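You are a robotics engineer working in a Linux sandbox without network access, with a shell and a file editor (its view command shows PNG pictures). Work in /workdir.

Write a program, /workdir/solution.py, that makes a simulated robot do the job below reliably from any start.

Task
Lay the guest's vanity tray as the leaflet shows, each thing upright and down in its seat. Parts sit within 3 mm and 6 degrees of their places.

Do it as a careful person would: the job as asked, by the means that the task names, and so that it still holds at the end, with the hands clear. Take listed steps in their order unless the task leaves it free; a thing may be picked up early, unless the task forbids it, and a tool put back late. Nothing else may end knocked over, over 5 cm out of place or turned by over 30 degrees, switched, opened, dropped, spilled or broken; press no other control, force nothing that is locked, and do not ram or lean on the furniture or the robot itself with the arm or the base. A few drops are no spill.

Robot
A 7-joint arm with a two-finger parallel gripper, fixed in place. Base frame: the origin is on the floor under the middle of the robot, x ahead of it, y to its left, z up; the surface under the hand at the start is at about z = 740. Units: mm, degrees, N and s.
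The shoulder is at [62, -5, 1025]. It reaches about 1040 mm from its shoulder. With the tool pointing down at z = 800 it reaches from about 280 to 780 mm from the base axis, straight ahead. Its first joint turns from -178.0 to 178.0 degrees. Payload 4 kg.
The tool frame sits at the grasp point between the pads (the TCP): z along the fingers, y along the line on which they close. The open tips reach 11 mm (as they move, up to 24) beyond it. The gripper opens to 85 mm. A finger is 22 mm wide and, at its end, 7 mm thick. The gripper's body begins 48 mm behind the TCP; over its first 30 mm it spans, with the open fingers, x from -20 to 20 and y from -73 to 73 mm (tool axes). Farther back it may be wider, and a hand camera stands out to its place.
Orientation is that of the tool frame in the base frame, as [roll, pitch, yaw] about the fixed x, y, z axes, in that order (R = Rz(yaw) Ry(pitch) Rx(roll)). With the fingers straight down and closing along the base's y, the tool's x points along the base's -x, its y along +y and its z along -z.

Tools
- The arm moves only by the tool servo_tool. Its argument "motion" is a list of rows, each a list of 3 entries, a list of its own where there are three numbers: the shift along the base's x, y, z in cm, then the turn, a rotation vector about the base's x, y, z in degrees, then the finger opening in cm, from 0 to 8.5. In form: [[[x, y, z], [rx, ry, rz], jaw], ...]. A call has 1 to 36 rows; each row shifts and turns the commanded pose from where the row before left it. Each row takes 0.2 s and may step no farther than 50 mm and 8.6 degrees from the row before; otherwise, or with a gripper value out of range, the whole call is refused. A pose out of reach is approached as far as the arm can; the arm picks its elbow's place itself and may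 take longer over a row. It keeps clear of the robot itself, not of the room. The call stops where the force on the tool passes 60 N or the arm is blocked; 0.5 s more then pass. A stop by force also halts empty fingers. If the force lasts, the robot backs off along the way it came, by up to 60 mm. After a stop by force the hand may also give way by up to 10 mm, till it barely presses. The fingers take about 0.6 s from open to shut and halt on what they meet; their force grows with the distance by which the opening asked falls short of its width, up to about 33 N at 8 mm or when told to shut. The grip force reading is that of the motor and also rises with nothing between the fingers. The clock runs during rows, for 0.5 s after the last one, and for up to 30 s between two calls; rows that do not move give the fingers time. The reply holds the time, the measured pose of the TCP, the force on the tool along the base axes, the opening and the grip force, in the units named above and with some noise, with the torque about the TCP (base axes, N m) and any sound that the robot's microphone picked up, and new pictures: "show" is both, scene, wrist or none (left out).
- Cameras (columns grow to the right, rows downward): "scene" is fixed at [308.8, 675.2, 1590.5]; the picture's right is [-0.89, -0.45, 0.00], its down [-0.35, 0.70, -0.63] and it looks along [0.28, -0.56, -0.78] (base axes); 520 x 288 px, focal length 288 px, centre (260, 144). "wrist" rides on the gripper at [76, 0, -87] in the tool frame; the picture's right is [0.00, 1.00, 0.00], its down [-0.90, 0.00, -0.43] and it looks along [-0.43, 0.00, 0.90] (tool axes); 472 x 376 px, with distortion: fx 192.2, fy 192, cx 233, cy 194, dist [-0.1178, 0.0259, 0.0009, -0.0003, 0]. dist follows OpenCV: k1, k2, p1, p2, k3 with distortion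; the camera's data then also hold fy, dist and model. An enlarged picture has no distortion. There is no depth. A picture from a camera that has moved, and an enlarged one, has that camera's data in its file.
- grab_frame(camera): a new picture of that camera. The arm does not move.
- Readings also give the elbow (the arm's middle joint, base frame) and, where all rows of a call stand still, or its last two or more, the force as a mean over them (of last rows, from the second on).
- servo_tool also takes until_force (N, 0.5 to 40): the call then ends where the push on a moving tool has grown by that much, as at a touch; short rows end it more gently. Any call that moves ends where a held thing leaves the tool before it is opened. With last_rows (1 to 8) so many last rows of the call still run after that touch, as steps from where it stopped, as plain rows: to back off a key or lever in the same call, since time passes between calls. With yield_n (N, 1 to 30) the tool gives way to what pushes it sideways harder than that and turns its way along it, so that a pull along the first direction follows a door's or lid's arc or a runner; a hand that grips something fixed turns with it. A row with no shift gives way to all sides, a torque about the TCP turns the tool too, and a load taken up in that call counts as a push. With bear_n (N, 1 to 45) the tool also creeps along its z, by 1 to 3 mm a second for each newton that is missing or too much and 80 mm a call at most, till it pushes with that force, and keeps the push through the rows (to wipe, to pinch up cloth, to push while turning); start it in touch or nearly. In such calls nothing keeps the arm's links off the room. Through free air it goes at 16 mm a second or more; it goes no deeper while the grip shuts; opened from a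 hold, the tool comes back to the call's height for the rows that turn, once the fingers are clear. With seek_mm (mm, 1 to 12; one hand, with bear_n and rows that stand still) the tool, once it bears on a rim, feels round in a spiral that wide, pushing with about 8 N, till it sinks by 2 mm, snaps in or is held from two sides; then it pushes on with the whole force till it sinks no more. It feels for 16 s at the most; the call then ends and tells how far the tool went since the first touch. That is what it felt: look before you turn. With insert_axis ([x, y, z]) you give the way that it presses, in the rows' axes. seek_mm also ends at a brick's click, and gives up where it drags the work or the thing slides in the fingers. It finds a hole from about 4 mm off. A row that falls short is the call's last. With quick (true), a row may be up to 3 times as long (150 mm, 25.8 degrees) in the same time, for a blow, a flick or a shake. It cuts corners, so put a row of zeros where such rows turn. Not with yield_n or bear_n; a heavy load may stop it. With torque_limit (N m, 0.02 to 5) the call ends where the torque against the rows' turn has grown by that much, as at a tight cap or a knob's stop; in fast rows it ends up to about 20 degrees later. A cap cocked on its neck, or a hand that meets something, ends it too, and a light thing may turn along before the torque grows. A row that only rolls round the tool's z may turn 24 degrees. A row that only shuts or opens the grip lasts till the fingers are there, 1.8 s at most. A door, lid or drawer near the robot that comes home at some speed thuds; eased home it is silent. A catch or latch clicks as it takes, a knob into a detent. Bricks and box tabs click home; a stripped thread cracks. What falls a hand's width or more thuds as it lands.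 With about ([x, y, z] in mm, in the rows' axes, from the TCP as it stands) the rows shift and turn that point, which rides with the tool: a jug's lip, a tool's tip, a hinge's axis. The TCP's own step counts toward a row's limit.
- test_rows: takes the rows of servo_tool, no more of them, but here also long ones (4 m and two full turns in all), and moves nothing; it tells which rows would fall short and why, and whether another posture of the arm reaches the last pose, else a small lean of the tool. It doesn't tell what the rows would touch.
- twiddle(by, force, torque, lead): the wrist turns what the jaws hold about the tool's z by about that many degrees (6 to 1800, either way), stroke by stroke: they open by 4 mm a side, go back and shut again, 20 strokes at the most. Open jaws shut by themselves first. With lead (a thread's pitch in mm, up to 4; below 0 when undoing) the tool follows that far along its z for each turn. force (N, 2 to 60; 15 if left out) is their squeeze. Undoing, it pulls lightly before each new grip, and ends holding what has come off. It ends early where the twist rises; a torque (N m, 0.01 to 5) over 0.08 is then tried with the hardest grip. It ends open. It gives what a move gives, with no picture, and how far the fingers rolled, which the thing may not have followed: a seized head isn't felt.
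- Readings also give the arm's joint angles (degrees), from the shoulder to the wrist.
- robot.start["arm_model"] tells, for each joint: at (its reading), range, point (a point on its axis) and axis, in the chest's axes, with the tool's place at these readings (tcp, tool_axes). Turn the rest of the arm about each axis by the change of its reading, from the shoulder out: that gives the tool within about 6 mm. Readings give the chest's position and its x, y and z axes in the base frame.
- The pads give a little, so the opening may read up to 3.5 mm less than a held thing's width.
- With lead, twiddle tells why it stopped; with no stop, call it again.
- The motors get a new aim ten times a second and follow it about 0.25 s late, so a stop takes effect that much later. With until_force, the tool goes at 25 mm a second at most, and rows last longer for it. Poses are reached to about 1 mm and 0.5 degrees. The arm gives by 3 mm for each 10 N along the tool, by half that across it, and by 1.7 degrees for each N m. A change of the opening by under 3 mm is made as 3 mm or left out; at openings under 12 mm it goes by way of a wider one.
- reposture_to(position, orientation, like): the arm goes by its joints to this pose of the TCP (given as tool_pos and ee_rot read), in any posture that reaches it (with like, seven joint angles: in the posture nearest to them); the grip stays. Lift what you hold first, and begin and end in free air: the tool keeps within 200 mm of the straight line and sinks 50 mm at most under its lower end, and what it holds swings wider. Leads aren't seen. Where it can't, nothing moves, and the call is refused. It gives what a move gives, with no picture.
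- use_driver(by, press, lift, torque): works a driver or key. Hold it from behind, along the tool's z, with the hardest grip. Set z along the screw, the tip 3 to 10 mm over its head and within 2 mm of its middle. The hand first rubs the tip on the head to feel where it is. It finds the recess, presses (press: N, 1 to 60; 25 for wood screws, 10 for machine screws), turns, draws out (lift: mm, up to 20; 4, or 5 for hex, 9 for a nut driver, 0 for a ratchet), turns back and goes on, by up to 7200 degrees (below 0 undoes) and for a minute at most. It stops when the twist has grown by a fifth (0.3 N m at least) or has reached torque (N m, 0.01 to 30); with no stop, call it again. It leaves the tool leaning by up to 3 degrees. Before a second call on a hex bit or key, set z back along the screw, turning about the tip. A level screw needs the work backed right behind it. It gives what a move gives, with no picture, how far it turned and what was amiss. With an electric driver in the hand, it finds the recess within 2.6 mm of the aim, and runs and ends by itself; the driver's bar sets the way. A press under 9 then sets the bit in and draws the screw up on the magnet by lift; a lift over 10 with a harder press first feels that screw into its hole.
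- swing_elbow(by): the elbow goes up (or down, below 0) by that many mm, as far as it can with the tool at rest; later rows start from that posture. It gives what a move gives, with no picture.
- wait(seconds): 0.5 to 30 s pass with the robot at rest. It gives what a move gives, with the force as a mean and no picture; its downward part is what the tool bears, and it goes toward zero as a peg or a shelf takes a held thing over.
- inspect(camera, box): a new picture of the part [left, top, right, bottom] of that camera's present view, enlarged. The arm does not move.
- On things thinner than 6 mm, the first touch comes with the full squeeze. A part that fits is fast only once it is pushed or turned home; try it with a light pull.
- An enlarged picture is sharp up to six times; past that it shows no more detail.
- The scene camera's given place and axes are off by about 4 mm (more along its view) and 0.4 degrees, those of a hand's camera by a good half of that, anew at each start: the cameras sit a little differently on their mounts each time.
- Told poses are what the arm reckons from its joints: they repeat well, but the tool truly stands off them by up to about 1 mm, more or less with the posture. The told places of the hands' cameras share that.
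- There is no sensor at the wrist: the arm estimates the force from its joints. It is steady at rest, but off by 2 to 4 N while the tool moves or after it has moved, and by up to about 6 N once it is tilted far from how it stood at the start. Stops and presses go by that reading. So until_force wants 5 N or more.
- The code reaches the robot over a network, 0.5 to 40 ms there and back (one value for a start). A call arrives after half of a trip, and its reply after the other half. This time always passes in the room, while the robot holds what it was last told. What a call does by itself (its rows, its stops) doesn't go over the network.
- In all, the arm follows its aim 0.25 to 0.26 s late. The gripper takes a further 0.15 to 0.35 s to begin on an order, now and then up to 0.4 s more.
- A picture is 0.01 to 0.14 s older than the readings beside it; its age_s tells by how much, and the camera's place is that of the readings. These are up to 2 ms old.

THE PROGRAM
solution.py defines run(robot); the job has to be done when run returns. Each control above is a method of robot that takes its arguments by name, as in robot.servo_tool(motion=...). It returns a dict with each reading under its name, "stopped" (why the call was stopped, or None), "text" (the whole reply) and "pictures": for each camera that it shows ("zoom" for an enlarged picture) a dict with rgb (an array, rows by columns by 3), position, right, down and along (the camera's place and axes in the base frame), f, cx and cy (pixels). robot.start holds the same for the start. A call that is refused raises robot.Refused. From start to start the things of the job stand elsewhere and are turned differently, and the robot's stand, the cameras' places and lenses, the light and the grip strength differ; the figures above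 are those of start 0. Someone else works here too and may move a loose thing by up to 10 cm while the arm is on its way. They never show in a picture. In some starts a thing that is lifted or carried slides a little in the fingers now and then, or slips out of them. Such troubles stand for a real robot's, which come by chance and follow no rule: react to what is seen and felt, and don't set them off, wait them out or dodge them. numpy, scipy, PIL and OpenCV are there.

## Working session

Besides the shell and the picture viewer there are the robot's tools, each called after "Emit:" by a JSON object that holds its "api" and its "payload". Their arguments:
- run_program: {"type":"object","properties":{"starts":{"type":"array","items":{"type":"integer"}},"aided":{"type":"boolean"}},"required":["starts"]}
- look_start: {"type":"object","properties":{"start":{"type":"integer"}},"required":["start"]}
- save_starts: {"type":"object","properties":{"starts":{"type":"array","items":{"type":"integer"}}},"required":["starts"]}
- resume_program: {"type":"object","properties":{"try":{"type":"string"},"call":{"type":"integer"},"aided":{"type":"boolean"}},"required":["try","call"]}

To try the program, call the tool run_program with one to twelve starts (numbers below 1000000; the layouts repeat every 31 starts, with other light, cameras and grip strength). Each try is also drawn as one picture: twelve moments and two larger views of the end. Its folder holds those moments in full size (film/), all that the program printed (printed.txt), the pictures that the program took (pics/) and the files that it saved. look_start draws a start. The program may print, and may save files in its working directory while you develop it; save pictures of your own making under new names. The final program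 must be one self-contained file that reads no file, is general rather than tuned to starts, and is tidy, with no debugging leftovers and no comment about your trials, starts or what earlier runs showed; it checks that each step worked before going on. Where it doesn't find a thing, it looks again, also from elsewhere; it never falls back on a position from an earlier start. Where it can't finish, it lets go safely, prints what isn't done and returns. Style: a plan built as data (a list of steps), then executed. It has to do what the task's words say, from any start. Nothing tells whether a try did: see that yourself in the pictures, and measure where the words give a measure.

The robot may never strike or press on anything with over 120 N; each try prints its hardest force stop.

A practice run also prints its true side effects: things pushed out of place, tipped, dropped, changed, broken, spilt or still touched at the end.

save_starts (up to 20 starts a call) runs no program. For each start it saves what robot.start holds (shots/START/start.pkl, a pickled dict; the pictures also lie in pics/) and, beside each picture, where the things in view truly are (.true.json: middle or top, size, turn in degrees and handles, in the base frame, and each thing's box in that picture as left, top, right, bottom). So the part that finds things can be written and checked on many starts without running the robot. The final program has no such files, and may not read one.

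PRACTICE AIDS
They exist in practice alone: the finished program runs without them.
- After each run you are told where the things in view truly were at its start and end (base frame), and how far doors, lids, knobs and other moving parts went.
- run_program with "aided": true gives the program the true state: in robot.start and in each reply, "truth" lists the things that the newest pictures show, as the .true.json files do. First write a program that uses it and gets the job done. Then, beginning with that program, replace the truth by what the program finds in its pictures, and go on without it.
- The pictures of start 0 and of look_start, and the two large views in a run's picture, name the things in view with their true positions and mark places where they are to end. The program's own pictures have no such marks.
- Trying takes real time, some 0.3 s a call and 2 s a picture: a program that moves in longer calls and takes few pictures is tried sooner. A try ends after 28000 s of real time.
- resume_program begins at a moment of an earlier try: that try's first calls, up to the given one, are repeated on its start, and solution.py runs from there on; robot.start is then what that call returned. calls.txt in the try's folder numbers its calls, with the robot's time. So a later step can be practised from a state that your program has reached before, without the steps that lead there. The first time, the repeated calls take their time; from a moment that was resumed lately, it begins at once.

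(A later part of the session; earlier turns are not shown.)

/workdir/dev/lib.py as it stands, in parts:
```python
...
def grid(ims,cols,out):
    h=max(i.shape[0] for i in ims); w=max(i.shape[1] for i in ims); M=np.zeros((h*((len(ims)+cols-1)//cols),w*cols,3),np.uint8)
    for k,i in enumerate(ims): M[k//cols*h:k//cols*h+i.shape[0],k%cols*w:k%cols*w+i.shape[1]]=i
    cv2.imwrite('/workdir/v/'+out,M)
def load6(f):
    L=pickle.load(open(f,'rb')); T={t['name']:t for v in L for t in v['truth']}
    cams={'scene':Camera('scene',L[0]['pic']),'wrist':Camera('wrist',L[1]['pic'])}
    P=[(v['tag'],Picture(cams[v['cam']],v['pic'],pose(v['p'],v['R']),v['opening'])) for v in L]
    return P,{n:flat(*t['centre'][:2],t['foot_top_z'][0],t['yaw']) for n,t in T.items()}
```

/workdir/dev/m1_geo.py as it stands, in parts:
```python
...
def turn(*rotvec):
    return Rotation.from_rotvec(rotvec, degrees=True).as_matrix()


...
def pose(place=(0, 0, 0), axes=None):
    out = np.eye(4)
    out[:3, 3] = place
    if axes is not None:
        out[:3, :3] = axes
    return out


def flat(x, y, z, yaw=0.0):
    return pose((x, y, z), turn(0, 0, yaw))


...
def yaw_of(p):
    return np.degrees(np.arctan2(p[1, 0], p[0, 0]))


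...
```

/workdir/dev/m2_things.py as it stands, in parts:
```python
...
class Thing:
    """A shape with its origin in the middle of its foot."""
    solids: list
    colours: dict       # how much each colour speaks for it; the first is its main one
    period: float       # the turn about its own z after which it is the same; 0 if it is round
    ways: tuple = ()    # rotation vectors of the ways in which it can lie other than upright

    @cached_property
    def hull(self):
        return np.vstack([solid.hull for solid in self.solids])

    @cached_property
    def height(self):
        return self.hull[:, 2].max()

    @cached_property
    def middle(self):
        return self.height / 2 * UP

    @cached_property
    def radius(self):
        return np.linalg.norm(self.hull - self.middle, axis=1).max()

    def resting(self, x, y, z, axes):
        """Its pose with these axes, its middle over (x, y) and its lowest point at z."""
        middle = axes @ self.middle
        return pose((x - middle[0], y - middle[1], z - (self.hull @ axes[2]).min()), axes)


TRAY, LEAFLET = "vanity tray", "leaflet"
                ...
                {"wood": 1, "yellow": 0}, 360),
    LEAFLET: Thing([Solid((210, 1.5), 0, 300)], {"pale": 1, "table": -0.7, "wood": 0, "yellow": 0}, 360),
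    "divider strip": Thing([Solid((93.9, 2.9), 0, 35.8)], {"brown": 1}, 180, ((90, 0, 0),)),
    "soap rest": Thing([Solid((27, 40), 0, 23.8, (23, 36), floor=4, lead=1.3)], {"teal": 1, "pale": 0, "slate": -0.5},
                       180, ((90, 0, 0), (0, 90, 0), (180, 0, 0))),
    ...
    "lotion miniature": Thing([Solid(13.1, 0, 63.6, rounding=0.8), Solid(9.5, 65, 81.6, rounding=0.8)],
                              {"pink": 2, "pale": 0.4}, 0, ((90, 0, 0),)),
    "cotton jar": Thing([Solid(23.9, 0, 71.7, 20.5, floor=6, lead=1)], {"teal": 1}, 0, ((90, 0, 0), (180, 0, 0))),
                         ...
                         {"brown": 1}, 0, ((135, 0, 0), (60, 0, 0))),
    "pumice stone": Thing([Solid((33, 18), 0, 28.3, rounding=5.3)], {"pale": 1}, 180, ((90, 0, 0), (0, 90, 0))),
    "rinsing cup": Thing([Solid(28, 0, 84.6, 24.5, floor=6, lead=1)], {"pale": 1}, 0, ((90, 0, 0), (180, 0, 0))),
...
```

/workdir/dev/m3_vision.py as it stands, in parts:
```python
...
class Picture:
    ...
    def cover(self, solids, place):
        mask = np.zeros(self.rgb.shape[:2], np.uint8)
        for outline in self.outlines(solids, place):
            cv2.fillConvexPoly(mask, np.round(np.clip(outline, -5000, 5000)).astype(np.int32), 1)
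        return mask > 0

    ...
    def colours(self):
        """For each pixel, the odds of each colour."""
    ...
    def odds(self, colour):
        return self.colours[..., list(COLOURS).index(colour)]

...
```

```bash
cd /workdir; cat dev/m3_vision.py dev/lib.py dev/t_leaf.py
```

```text
# ---------------------------------------------------------------- seeing

# Log brightness, log red/green and log green/blue relative to the table top: mean and Cholesky factor.
COLOURS = {
    "table": ((0, 0, 0), (0.15, 0, 0.013, -0.003, 0.001, 0.017)),
    "slate": ((-0.63, -0.1, -0.18), (0.2, 0, 0.016, -0.001, 0.005, 0.02)),
    "wood": ((-0.3, 0.1, 0.19), (0.27, -0.021, 0.023, -0.039, 0.038, 0.037)),
    "brown": ((-0.92, 0.19, 0.08), (0.389, -0.021, 0.067, -0.048, 0.076, 0.033)),
    "teal": ((-1.1, -0.82, -0.17), (0.376, 0.201, 0.196, 0.001, 0.003, 0.03)),
    "yellow": ((0.05, -0.01, 0.09), (0.232, -0.002, 0.016, -0.007, 0.007, 0.023)),
    "pink": ((-0.49, 0.26, -0.2), (0.249, -0.006, 0.053, 0.001, -0.011, 0.032)),
    "pale": ((-0.25, -0.06, -0.1), (0.33, 0.001, 0.016, -0.006, 0.008, 0.021)),
    "black": ((-1.6, -0.05, -0.07), (0.25, 0, 0.03, 0, 0, 0.05)),
}


def colour_densities(tones):
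    densities = []
    for mean, factor in COLOURS.values():
        lower = np.zeros((3, 3))
        lower[np.tril_indices(3)] = factor
        square = np.sum(((tones - np.float32(mean)) @ np.linalg.inv(lower).T.astype(np.float32)) ** 2, -1)
        densities.append((1 + square / 5) ** -4 / np.float32(np.linalg.det(lower)))
    return np.stack(densities, -1)


class Camera:
    """What has been learnt about a camera: how it is off its told place, and its tint."""

    def __init__(self, name, first):
        self.name, self.lens = name, first
        self.size = np.array(first["rgb"].shape[1::-1], float)
        self.offset = np.eye(4)
        self.tint = None


class Picture:
    """An undistorted picture, with the hand's pose and opening when it was taken."""

    def __init__(self, camera, data, hand, opening):
        self.camera, self.rgb, self.hand, self.opening = camera, data["rgb"], hand, opening
        axes = np.stack([data["right"], data["down"], data["along"]], 1)
        self.told = pose(data["position"], Rotation.from_matrix(axes).as_matrix())
        self.f, self.centre = data["f"], np.array([data["cx"], data["cy"]]) - 0.5

    @property
    def eye(self):
        return self.told @ self.camera.offset

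    def project(self, points):
        p = carry(inverse(self.eye), points)
        return self.centre + self.f * p[..., :2] / np.maximum(p[..., 2:], 1.0)

    def on_level(self, pixels, z):
        """Where the rays of these pixels come down to height z."""
        flat_rays = (np.asarray(pixels, float) - self.centre) / self.f
        rays = np.concatenate([flat_rays, np.ones_like(flat_rays[..., :1])], -1) @ self.eye[:3, :3].T
        return self.eye[:3, 3] + rays * (z - self.eye[2, 3]) / np.minimum(rays[..., 2:], -1e-3)

    def inside(self, pixels, border=0):
        return np.all((pixels >= border) & (pixels <= self.camera.size - 1 - border), -1)

    def scale(self, point):
        """Pixels to the millimetre at this point."""
        return self.f / max(carry(inverse(self.eye), point)[2], 1.0)

    def hidden(self, points, others):
        """Which points are behind the hand or behind other things, given as {name: pose}."""
        bodies = [(THINGS[name].solids, place) for name, place in others.items()]
        hidden = np.zeros(len(points), bool)
        for solids, place in bodies + [(hand_solids(self.opening), self.hand)]:
            back = inverse(place)
            eye, local = carry(back, self.eye[:3, 3]), carry(back, points)
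            for solid in solids:
                hidden |= solid.hides(eye, local, 1.2)
        return hidden

    def outlines(self, solids, place):
        return [cv2.convexHull(self.project(carry(place, solid.hull)).astype(np.float32))[:, 0] for solid in solids]

    def cover(self, solids, place):
        mask = np.zeros(self.rgb.shape[:2], np.uint8)
        for outline in self.outlines(solids, place):
            cv2.fillConvexPoly(mask, np.round(np.clip(outline, -5000, 5000)).astype(np.int32), 1)
        return mask > 0

    @cached_property
    def slopes(self):
        """The picture's slopes along its columns and rows, in units of its grain."""
        smooth = cv2.GaussianBlur(self.rgb.astype(np.float32), (0, 0), 0.8)
        slopes = [cv2.Sobel(smooth, cv2.CV_32F, *d, scale=1 / 8) for d in ((1, 0), (0, 1))]
        grain = max(float(np.median(np.linalg.norm(slopes[0], axis=2))), 0.8)
        return [slope / grain for slope in slopes]

    @cached_property
    def colours(self):
        """For each pixel, the odds of each colour."""
        logs = np.log(cv2.GaussianBlur(self.rgb.astype(np.float32), (0, 0), 0.8) + 8)
        tones = np.stack([logs.mean(2), logs[..., 0] - logs[..., 1], logs[..., 1] - logs[..., 2]], -1)
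        if self.camera.tint is None:
            self.camera.tint = self.table_tint(tones)
        some = tones[::8, ::8].reshape(-1, 3)
        zeros = [np.float32([level, *self.camera.tint]) for level in np.arange(4.5, 6.3, 0.08)]
        zero = max(zeros, key=lambda z: np.log(colour_densities(some - z).sum(-1) + 30).sum())
        densities = colour_densities(tones - zero)
        return densities / (densities.sum(-1, keepdims=True) + 0.3)

    def table_tint(self, tones):
        """The hue of the commonest bright tone within the arm's reach ahead."""
        rows, columns = np.mgrid[0:tones.shape[0]:5, 0:tones.shape[1]:5]
        ground = self.on_level(np.stack([columns, rows], -1), TABLE_Z)
        tones = tones[rows, columns][(ground[..., 0] > 420) & (np.hypot(ground[..., 0], ground[..., 1]) < 950)]
        tones = tones[tones[:, 0] > np.percentile(tones[:, 0], 45)]
        near = np.exp(-np.sum(((tones[::10, None] - tones) / [0.25, 0.025, 0.04]) ** 2, 2))
        weight = near[near.sum(1).argmax()]
        return (weight @ tones / weight.sum())[1:]

    def odds(self, colour):
        return self.colours[..., list(COLOURS).index(colour)]

    def votes(self, name):
        """For each pixel, how much its colour speaks for (above 0) or against this thing."""
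        return self.colours @ np.float32([THINGS[name].colours.get(colour, -1) for colour in COLOURS])

    def ridges(self, pixels, normals, reach, count):
        """The strongest edges across each pixel's normal: their offsets and strengths from 0 to 1."""
        steps = np.arange(-reach - 1, reach + 1.1, 0.5 if reach < 12 else 1.0)
        along = normals[:, ::-1] * [1, -1]
        gx = gy = 0
        for side in (-2, 0, 2):
            grid = ((pixels + side * along)[:, None] + steps[:, None] * normals[:, None]).astype(np.float32)
            gx = gx + cv2.remap(self.slopes[0], grid, None, cv2.INTER_LINEAR) / 3
            gy = gy + cv2.remap(self.slopes[1], grid, None, cv2.INTER_LINEAR) / 3
        nx, ny = normals[:, 0, None, None], normals[:, 1, None, None]
        across, askew = np.linalg.norm(gx * nx + gy * ny, axis=2), np.linalg.norm(gx * ny - gy * nx, axis=2)
        before, here, after = across[:, :-2], across[:, 1:-1], across[:, 2:]
        strength = np.maximum(here - 1.5 * askew[:, 1:-1] - 1, 0) * (here >= before) * (here > after)
        offset = steps[1:-1] + (steps[1] - steps[0]) / 2 * (before - after) / np.minimum(before - 2 * here + after, -1e-6)
        best = np.argsort(-strength, axis=1)[:, :count]
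        strength = np.take_along_axis(strength, best, 1)
        return np.take_along_axis(offset, best, 1) * (strength > 0), strength / (strength + 3)

    def edges(self, name, place, others):
        """The thing's visible edge points: in space, in the picture, and their normals there."""
        thing = THINGS[name]
        eye = carry(inverse(place), self.eye[:3, 3])
        step = np.clip(thing.radius / 25, 1.5, 4)
        points, tangents, probes = map(np.vstack, zip(*(solid.edges(eye, step) for solid in thing.solids)))
        probes = probes + 0.35 * unit(eye - probes)
        seen = ~np.any([solid.hides(eye, probes, -0.45 * solid.rounding) for solid in thing.solids], 0)
        points, tangents = carry(place, points[seen]), tangents[seen] @ place[:3, :3].T
        pixels = self.project(points)
        run = self.project(points + tangents) - pixels
        seen = self.inside(pixels, 5) & ~self.hidden(points + 2 * unit(self.eye[:3, 3] - points), others)
        seen &= np.linalg.norm(run, axis=1) > 0.25 * self.scale(place[:3, 3])
        return points[seen], pixels[seen], unit(run[seen])[:, ::-1] * [1, -1]


@dataclass
class Fit:
    """A measured pose, and the share of the visible edges that bear it out."""
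    pose: np.ndarray
    quality: float


def fit_edges(pictures, name, guess, spread, others, frame=None):
    """Moves a thing from `guess` till its edges meet those of the pictures.

    `spread` tells how far the guess may be off: along x, y, z and about them, in `frame` if one is given.
    """
    spread = np.array(spread, float)
    if frame is None:
        frame = pose(carry(guess, THINGS[name].middle))
    others = {other: place for other, place in others.items() if other != name}
    random = np.random.default_rng(0)

    def moved(u):
        return frame @ pose(u[:3] * spread[:3], turn(*(u[3:] * spread[3:]))) @ inverse(frame) @ guess

    u, quality = np.zeros(6), 0.0
    for scatter, starts in ((1.0, 160), (0.3, 50), (0.0, 1), (0.0, 1)):
        slopes, offsets, strengths = [], [], []
        for picture in pictures:
            points, pixels, normals = picture.edges(name, moved(u), others)
            if len(points) < 8:
                continue
            if starts > 1 and len(points) > 260:
                points, pixels, normals = (a[np.linspace(0, len(a) - 1, 260).astype(int)] for a in (points, pixels, normals))
            local = carry(inverse(moved(u)), points)
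            slope = np.stack([np.sum((picture.project(carry(moved(u + 0.01 * e), local)) - pixels) * normals, 1) * 100
                              for e in np.eye(6)], 1)
            reach = min(2.5 * scatter * np.linalg.norm(slope, axis=1).max(), 90) + 4
            offset, strength = picture.ridges(pixels, normals, round(reach), 10 if starts > 1 else 3)
            slopes.append(slope)
            offsets.append(np.pad(offset, ((0, 0), (0, 10 - offset.shape[1]))))
            strengths.append(np.pad(strength, ((0, 0), (0, 10 - offset.shape[1]))))
        if not slopes:
            return Fit(guess, 0.0)
        slope, offset, strength = (np.vstack(a).astype(np.float32) for a in (slopes, offsets, strengths))
        change = scatter * random.normal(size=(starts, 6)) * (np.arange(starts) > 0)[:, None]
        widest = max(0.3 * scatter * np.median(np.linalg.norm(slope, axis=1)), 1.3)
        for width in np.geomspace(widest, 1.0 if starts > 1 else 0.8, 8 if starts > 1 else 5):
            shift = (change @ slope.T).astype(np.float32)
            pull = strength * np.exp(-0.5 * ((offset - shift[..., None]) / np.float32(width)) ** 2)
            weight = pull.max(2)
            target = offset[np.arange(len(offset)), pull.argmax(2)]
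            weighted = weight[..., None] * slope * (100 / len(slope) / width ** 2)
            normal = weighted.transpose(0, 2, 1) @ slope + np.eye(6)
            change = np.linalg.solve(normal, (np.sum(weighted * target[..., None], 1) - u)[..., None])[..., 0]
        best = np.argmax(weight.mean(1) - 0.004 * np.sum((u + change) ** 2, 1))
        u = u + change[best]
        quality = float(np.mean(weight[best] > 0.2)) * min(len(slope) / 40, 1.0)
    return Fit(moved(u), quality)


def colour_match(picture, name, place, others):
    """How well the colours at a pose suit the thing, from -1 to 1; None if too little of it shows."""
    whole = picture.cover(THINGS[name].solids, place)
    free = whole & ~picture.cover(hand_solids(picture.opening), picture.hand)
    distance = np.linalg.norm(carry(place, THINGS[name].middle) - picture.eye[:3, 3])
    for other, spot in others.items():
        nearer = np.linalg.norm(carry(spot, THINGS[other].middle) - picture.eye[:3, 3]) < distance + 15
        if other not in (name, TRAY) and (nearer or name == TRAY):
            free &= ~picture.cover(THINGS[other].solids, spot)
    if free.sum() < max(0.3 * whole.sum(), 30) or not picture.inside(picture.project(carry(place, THINGS[name].middle)), 3):
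        return None
    return float(picture.votes(name)[free].mean())


def match_outlines(picture, name, votes, seed, attitudes):
    """Slides the thing's outline, in each attitude, over the votes round a seed; gives (score, pose) pairs."""
    thing = THINGS[name]
    scale = picture.scale(seed)
    shrink = min(1.0, (50 if thing.radius > 80 else 24) / (thing.radius * scale))
    half = int(2.3 * thing.radius * scale * shrink) + 3
    origin = picture.project(seed) - half / shrink
    patch = cv2.warpAffine(cv2.blur(votes, (int(1 / shrink),) * 2), np.c_[np.eye(2) / shrink, origin], (2 * half + 1,) * 2,
                           flags=cv2.INTER_LINEAR | cv2.WARP_INVERSE_MAP)
    found = []
    for axes in attitudes:
        place = thing.resting(seed[0], seed[1], TABLE_Z + (0 if name in (TRAY, LEAFLET) else 4), axes)
        outlines = [(outline - origin) * shrink for outline in picture.outlines(thing.solids, place)]
        corner = np.floor(np.vstack(outlines).min(0)) - 4
        size = (np.ceil(np.vstack(outlines).max(0)) - corner + 5).astype(int)
        if size.max() >= len(patch):
            continue
        inner = np.zeros(size[::-1], np.uint8)
        for outline in outlines:
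            cv2.fillConvexPoly(inner, np.round((outline - corner) * 16).astype(np.int32), 1, shift=4)
        band = cv2.dilate(inner, np.ones((7, 7))) - inner
        score = (cv2.matchTemplate(patch, inner.astype(np.float32), cv2.TM_CCORR) / inner.sum()
                 - cv2.matchTemplate(np.maximum(patch, 0), band.astype(np.float32), cv2.TM_CCORR) / band.sum())
        _, top, _, where = cv2.minMaxLoc(score)
        middle = carry(place, thing.middle)
        there = picture.on_level(picture.project(middle) + (where - corner) / shrink, middle[2])
        found.append((top, shifted(place, there - middle)))
    return sorted(found, key=lambda pair: -pair[0])


def attitudes_of(name, fallen):
    """The axes in which a thing is looked for."""
    thing = THINGS[name]
    if name == LEAFLET:
        return [turn(0, 0, yaw) @ turn(-28, 0, 0) for yaw in range(-150, -29, 6)]
    upright = np.arange(0, 90 if name == TRAY else max(thing.period, 1), 5 if thing.radius > 80 else 12)
    attitudes = [turn(0, 0, yaw) for yaw in upright]
    for way in thing.ways if fallen else ():
        span = 1 if thing.period == 0 and way[0] == 180 else 360
        attitudes += [turn(0, 0, yaw) @ turn(*way) for yaw in np.arange(0, span, 6 if thing.radius > 80 else 15)]
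    return attitudes


def spot(picture, name, others, allowed, fallen=False):
    """Looks for a thing all over a picture; gives (merit, pose) pairs, the best first."""
    thing = THINGS[name]
    others = {other: place for other, place in others.items() if other != name}
    masked = picture.cover(hand_solids(picture.opening), picture.hand)
    for other, place in others.items():
        if other != TRAY:
            masked |= picture.cover(THINGS[other].solids, place)
    votes = np.where(masked, np.float32(-0.1), picture.votes(name))
    level = TABLE_Z + thing.height / 2
    blur = min(thing.radius / 4, 12 if name in (TRAY, LEAFLET) else 7) * picture.scale(picture.on_level(picture.camera.size / 2, level))
    heat = cv2.GaussianBlur(picture.odds(next(iter(thing.colours))) * ~masked, (0, 0), blur)
    rows, columns = np.mgrid[0:heat.shape[0]:3, 0:heat.shape[1]:3]
    ground = picture.on_level(np.stack([columns, rows], -1), level)
    heat = heat[rows, columns] * allowed(ground)
    rough = []
    while heat.max() > 0.12 and len(rough) < 18:
        seed = ground[np.unravel_index(heat.argmax(), heat.shape)]
        heat[np.linalg.norm(ground - seed, axis=-1) < 0.9 * thing.radius] = 0
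        rough += match_outlines(picture, name, votes, seed, attitudes_of(name, fallen))[:3]
    found = []
    for score, place in sorted(rough, key=lambda pair: -pair[0])[:5 if fallen else 2]:
        if score < 0.05:
            break
        score, place = (match_outlines(picture, name, votes, carry(place, thing.middle), [place[:3, :3]]) or [(score, place)])[0]
        if not allowed(carry(place, thing.middle)):
            continue
        wide = 8 if name in (TRAY, LEAFLET) else 3
        spread = (wide, wide, 2, 0, 0, 4 if thing.period or tilt_of(place) > 10 else 0)
        for yaw in (0, 90, 180, 270) if name == TRAY else (0,):
            fit = fit_edges([picture], name, place @ flat(0, 0, 0, yaw), spread, others)
            found.append((min(score, 1.0) + fit.quality, fit.pose))
    return sorted(found, key=lambda pair: -pair[0])


import glob,pickle,time
for _f in ('m0_head','m1_geo','m2_things','m3_vision'):
    exec(compile(open(f'/workdir/dev/{_f}.py').read(),f'/workdir/dev/{_f}.py','exec'))
def draw(pic,items,others={},k=2):
    im=cv2.resize(pic.rgb[:,:,::-1],None,fx=k,fy=k,interpolation=cv2.INTER_CUBIC)
    for n,p in items:
        P,uv,nn=pic.edges(n,p,{a:b for a,b in others.items() if a!=n})
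        if len(P)==0: continue
        o,s=pic.ridges(uv,nn,4,3); ok=(s*np.exp(-.5*(o/.8)**2)).max(1)>.2
        for a,g in zip(uv,ok): cv2.circle(im,tuple(np.round((a+.5)*k-.5).astype(int)),1 if k>1 else 0,(0,255,0) if g else (0,0,255),-1)
    return im
def grid(ims,cols,out):
    h=max(i.shape[0] for i in ims); w=max(i.shape[1] for i in ims); M=np.zeros((h*((len(ims)+cols-1)//cols),w*cols,3),np.uint8)
    for k,i in enumerate(ims): M[k//cols*h:k//cols*h+i.shape[0],k%cols*w:k%cols*w+i.shape[1]]=i
    cv2.imwrite('/workdir/v/'+out,M)
def load6(f):
    L=pickle.load(open(f,'rb')); T={t['name']:t for v in L for t in v['truth']}
    cams={'scene':Camera('scene',L[0]['pic']),'wrist':Camera('wrist',L[1]['pic'])}
    P=[(v['tag'],Picture(cams[v['cam']],v['pic'],pose(v['p'],v['R']),v['opening'])) for v in L]
    return P,{n:flat(*t['centre'][:2],t['foot_top_z'][0],t['yaw']) for n,t in T.items()}
from lib import *
ims=[]
for f in sorted(glob.glob('/workdir/runs/006_*/log.pkl')):
    P,T=load6(f); pic=P[0][1]; t=time.time()
    c=spot(pic,LEAFLET,{},lambda g:(g[...,0]>600)&(g[...,0]<1200)&(np.abs(g[...,1])<600))
    if not c: print(f,'none'); continue
    ft=fit_edges([pic],LEAFLET,c[0][1],(10,10,4,0,4,3),{})
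    tr=T.get('vanity tray leaflet')
    print(f[-15:-8],round(c[0][0],2),np.round(c[0][1][:3,3]),round(yaw_of(c[0][1])),'|',round(ft.quality,2),np.round(ft.pose[:3,3]),round(tilt_of(ft.pose),1),None if tr is None else (np.round(carry(inverse(tr),ft.pose[:3,3])),round(yaw_of(tr))),round(time.time()-t,1))
    im=draw(pic,[(LEAFLET,c[0][1])],k=1); ims.append(im)
grid(ims,3,'a.png')
```

```bash
cd /workdir/dev; cat > t_col.py <<'E'
from lib import *
PAL=np.float32([(200,200,200),(110,90,80),(60,140,200),(20,50,120),(160,160,0),(0,230,255),(200,80,230),(255,255,255),(0,0,0)])
def colview(pic): return (pic.colours@PAL).astype(np.uint8)
if __name__=='__main__':
  ims=[]
  for f in sorted(glob.glob('/workdir/runs/006_*/log.pkl'))[:6]:
    P,T=load6(f); pic=P[0][1]
    ims+= [pic.rgb[:,:,::-1],colview(pic)]
  grid(ims,4,'a.png')
E
python3 t_col.py
```

```text
(no output)
```

View /workdir/v/a.png

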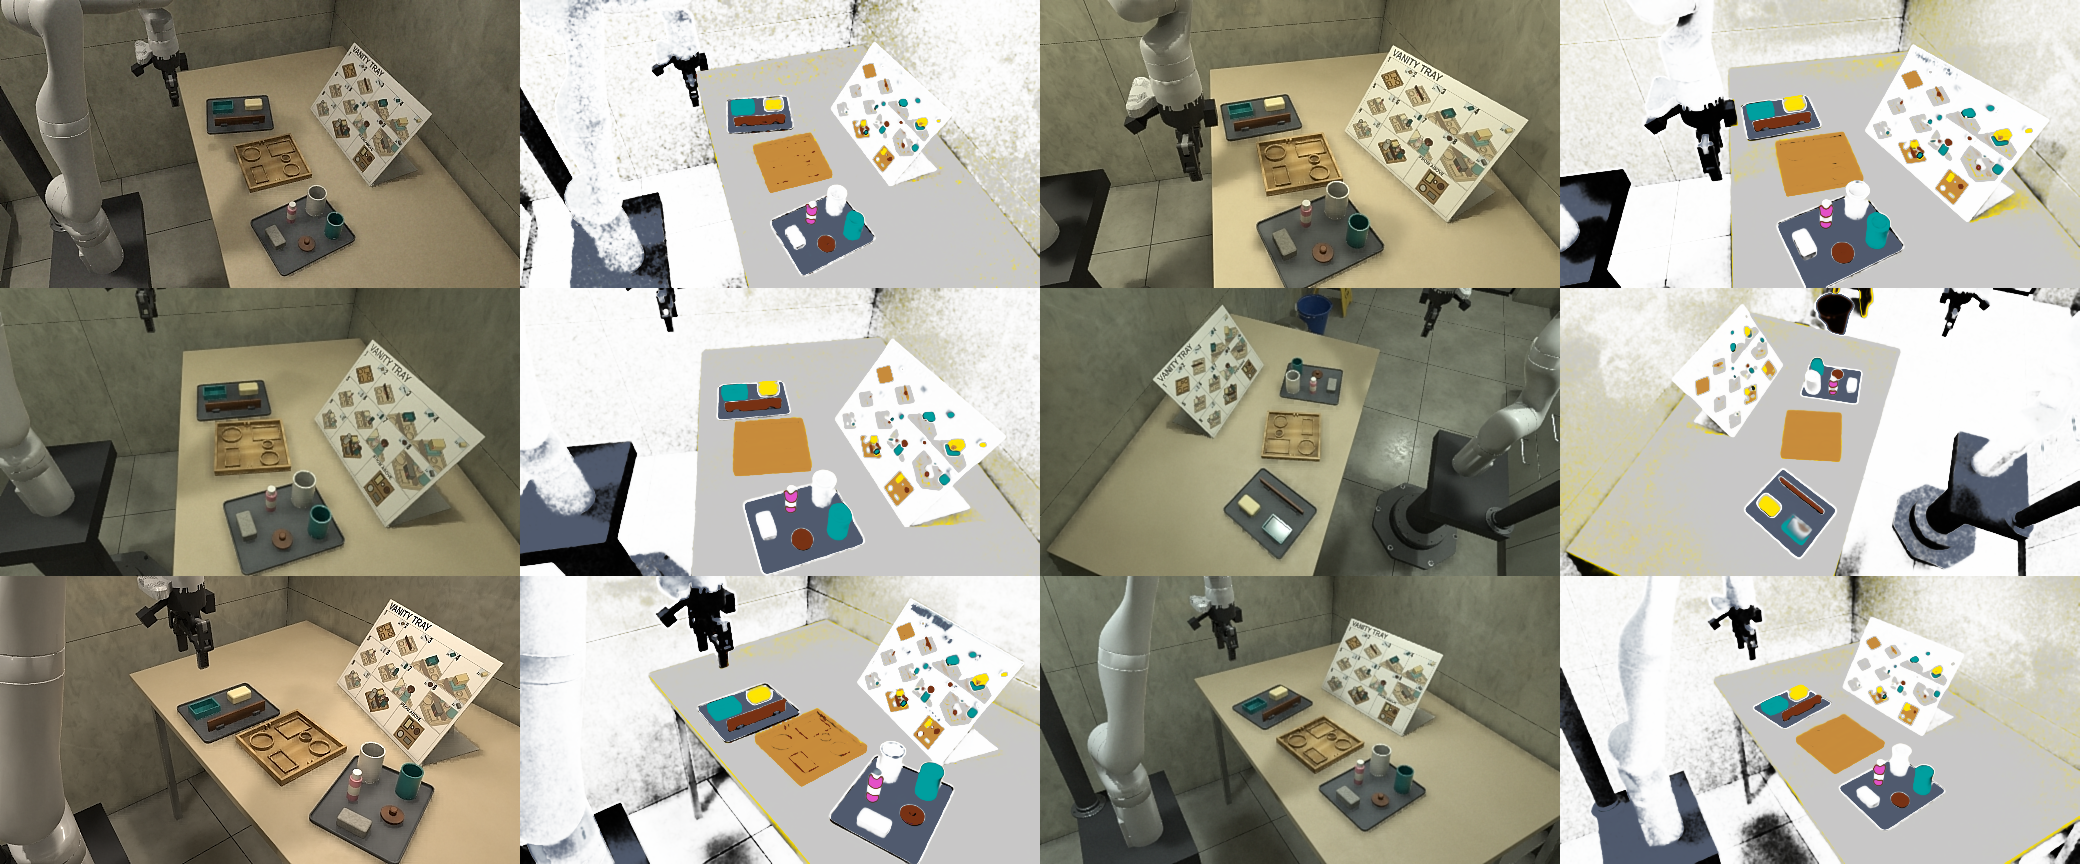

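```bash
cd /workdir/dev; cat > t_tone.py <<'E'
from lib import *
for f in sorted(glob.glob('/workdir/runs/006_*/log.pkl')):
    P,T=load6(f); pic=P[0][1]; pic.colours
    logs = np.log(cv2.GaussianBlur(pic.rgb.astype(np.float32), (0, 0), 0.8) + 8)
    tones = np.stack([logs.mean(2), logs[..., 0] - logs[..., 1], logs[..., 1] - logs[..., 2]], -1)
    tr=T.get('vanity tray leaflet')
    tab=np.median(tones[pic.odds('table')>.8],0)
    if tr is None: continue
    lp=tr@flat(0,-90,0)@pose(axes=turn(-29.5,0,0)); lp[2,3]=744
    m=pic.cover(THINGS[LEAFLET].solids,lp)&(pic.odds('pale')>.7)
    wall=(pic.odds('pale')>.7)&~pic.cover(THINGS[LEAFLET].solids,lp)
    print(f[-15:-8],round(yaw_of(tr)),np.round(tr[:3,3]),np.round(np.percentile(tones[m]-tab,[20,50,80],axis=0).T,2).tolist(),np.round(np.percentile(tones[wall][:,0]-tab[0],[50,90,99]),2))
E
python3 t_tone.py
```

```text
_start1 -84 [957. 241. 740.] [[0.15, 0.26, 0.31], [-0.06, -0.05, -0.04], [-0.14, -0.12, -0.11]] [-0.37 -0.18  0.32]
start13 -70 [1060.   77.  740.] [[0.15, 0.24, 0.28], [-0.06, -0.06, -0.05], [-0.13, -0.12, -0.1]] [-0.39 -0.23  0.16]
start14 -81 [937.  23. 740.] [[0.13, 0.23, 0.28], [-0.06, -0.05, -0.05], [-0.13, -0.13, -0.11]] [-0.43 -0.29  0.04]
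start15 -94 [1057.   -8.  740.] [[0.18, 0.26, 0.3], [-0.05, -0.05, -0.04], [-0.13, -0.12, -0.11]] [-0.33 -0.1   0.29]
start17 -105 [993.  52. 740.] [[0.15, 0.25, 0.3], [-0.07, -0.06, -0.05], [-0.13, -0.12, -0.11]] [-0.52 -0.36  0.01]
start18 -81 [976. 202. 740.] [[0.14, 0.26, 0.34], [-0.05, -0.05, -0.04], [-0.12, -0.12, -0.1]] [-0.39 -0.2   0.24]
start19 -78 [963.  34. 740.] [[0.13, 0.25, 0.29], [-0.07, -0.06, -0.05], [-0.13, -0.12, -0.11]] [-0.42 -0.27  0.04]
_start3 -98 [995. 105. 740.] [[0.12, 0.24, 0.3], [-0.06, -0.05, -0.04], [-0.13, -0.12, -0.11]] [-0.44 -0.25  0.06]
_start4 -90 [907. -16. 740.] [[0.1, 0.25, 0.29], [-0.05, -0.05, -0.05], [-0.12, -0.11, -0.1]] [-0.48 -0.27  0.18]
_start6 -109 [931. -24. 740.] [[0.11, 0.22, 0.28], [-0.05, -0.04, -0.04], [-0.13, -0.11, -0.09]] [-0.32 -0.09  0.3 ]
_start8 -107 [915. 268. 740.] [[0.08, 0.17, 0.26], [-0.06, -0.05, -0.04], [-0.12, -0.1, -0.09]] [-0.38 -0.09  0.31]
_start9 -96 [914. 252. 740.] [[0.12, 0.22, 0.27], [-0.05, -0.05, -0.04], [-0.12, -0.12, -0.11]] [-0.49 -0.19  0.1 ]
```

```bash
cd /workdir/dev; python3 - <<'E'
s=open('m3_vision.py').read()
s=s.replace('''    "black":''','''    "paper": ((0.24, -0.055, -0.118), (0.11, 0, 0.016, 0, 0.005, 0.018)),
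    "black":''')
s=s.replace('''picture.odds(next(iter(thing.colours))) * ~masked''','''sum(picture.odds(c) for c, vote in thing.colours.items() if vote >= 1) * ~masked''')
s=s.replace("turn(-28, 0, 0)","turn(-29.5, 0, 0)")
s=s.replace("TABLE_Z + (0 if name in (TRAY, LEAFLET) else 4)","TABLE_Z + (0 if name == TRAY else 4)")
open('m3_vision.py','w').write(s)
s=open('m2_things.py').read()
s=s.replace('{"pale": 1, "table": -0.7, "wood": 0, "yellow": 0}','{"paper": 1, "pale": -0.3, "table": -0.5, "wood": 0, "yellow": 0, "teal": 0}')
s=s.replace('{"teal": 1, "pale": 0, "slate": -0.5}','{"teal": 1, "pale": 0, "paper": 0.3, "slate": -0.5}')
s=s.replace('{"pink": 2, "pale": 0.4}','{"pink": 2, "pale": 0.4, "paper": 0.6}')
s=s.replace('{"pale": 1}','{"pale": 1, "paper": 1}')
s=s.replace("how much each colour speaks for it; the first is its main one","how much each colour speaks for it")
open('m2_things.py','w').write(s)
E
sed -i 's/(255,255,255),(0,0,0)/(190,255,190),(255,255,255),(0,0,0)/' t_col.py; python3 t_leaf.py
```

```text
_start1 1.42 [859. 226. 749.] -84 | 0.99 [856. 224. 752.] 30.2 (array([   7., -103.,   12.]), -84) 0.4
start13 1.35 [968.  42. 740.] -70 | 1.0 [969.  43. 739.] 29.5 (array([  1., -97.,  -1.]), -70) 0.4
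start14 0.83 [826. 121. 747.] -81 | 0.62 [825. 121. 748.] 29.8 (array([-115.,  -95.,    8.]), -81) 0.4
start15 1.39 [971.   3. 747.] -94 | 0.99 [969.   4. 749.] 29.8 (array([ -5., -88.,   9.]), -94) 0.4
start17 1.35 [907.  70. 737.] -105 | 1.0 [910.  72. 735.] 30.1 (array([  2., -86.,  -5.]), -105) 0.4
start18 1.39 [885. 188. 745.] -81 | 0.99 [885. 188. 745.] 29.5 (array([ -0., -92.,   5.]), -81) 0.4
start19 1.33 [869.  14. 748.] -78 | 0.99 [866.  15. 750.] 29.8 (array([ -1., -99.,  10.]), -78) 0.4
_start3 1.41 [889. 120. 742.] -98 | 0.99 [891. 118. 742.] 30.6 (array([   1., -105.,    2.]), -98) 0.4
_start4 1.39 [808. -11. 737.] -89 | 0.99 [810. -13. 736.] 30.6 (array([ -3., -97.,  -4.]), -90) 0.4
_start6 1.42 [837.  -7. 747.] -109 | 1.0 [835.  -7. 748.] 30.2 (array([ 15., -96.,   8.]), -109) 0.4
_start8 1.34 [828. 290. 746.] -106 | 0.99 [827. 290. 746.] 29.9 (array([  4., -91.,   6.]), -107) 0.4
_start9 1.29 [839. 272. 741.] -97 | 0.9 [842. 274. 739.] 29.5 (array([-14., -74.,  -1.]), -96) 0.4
```

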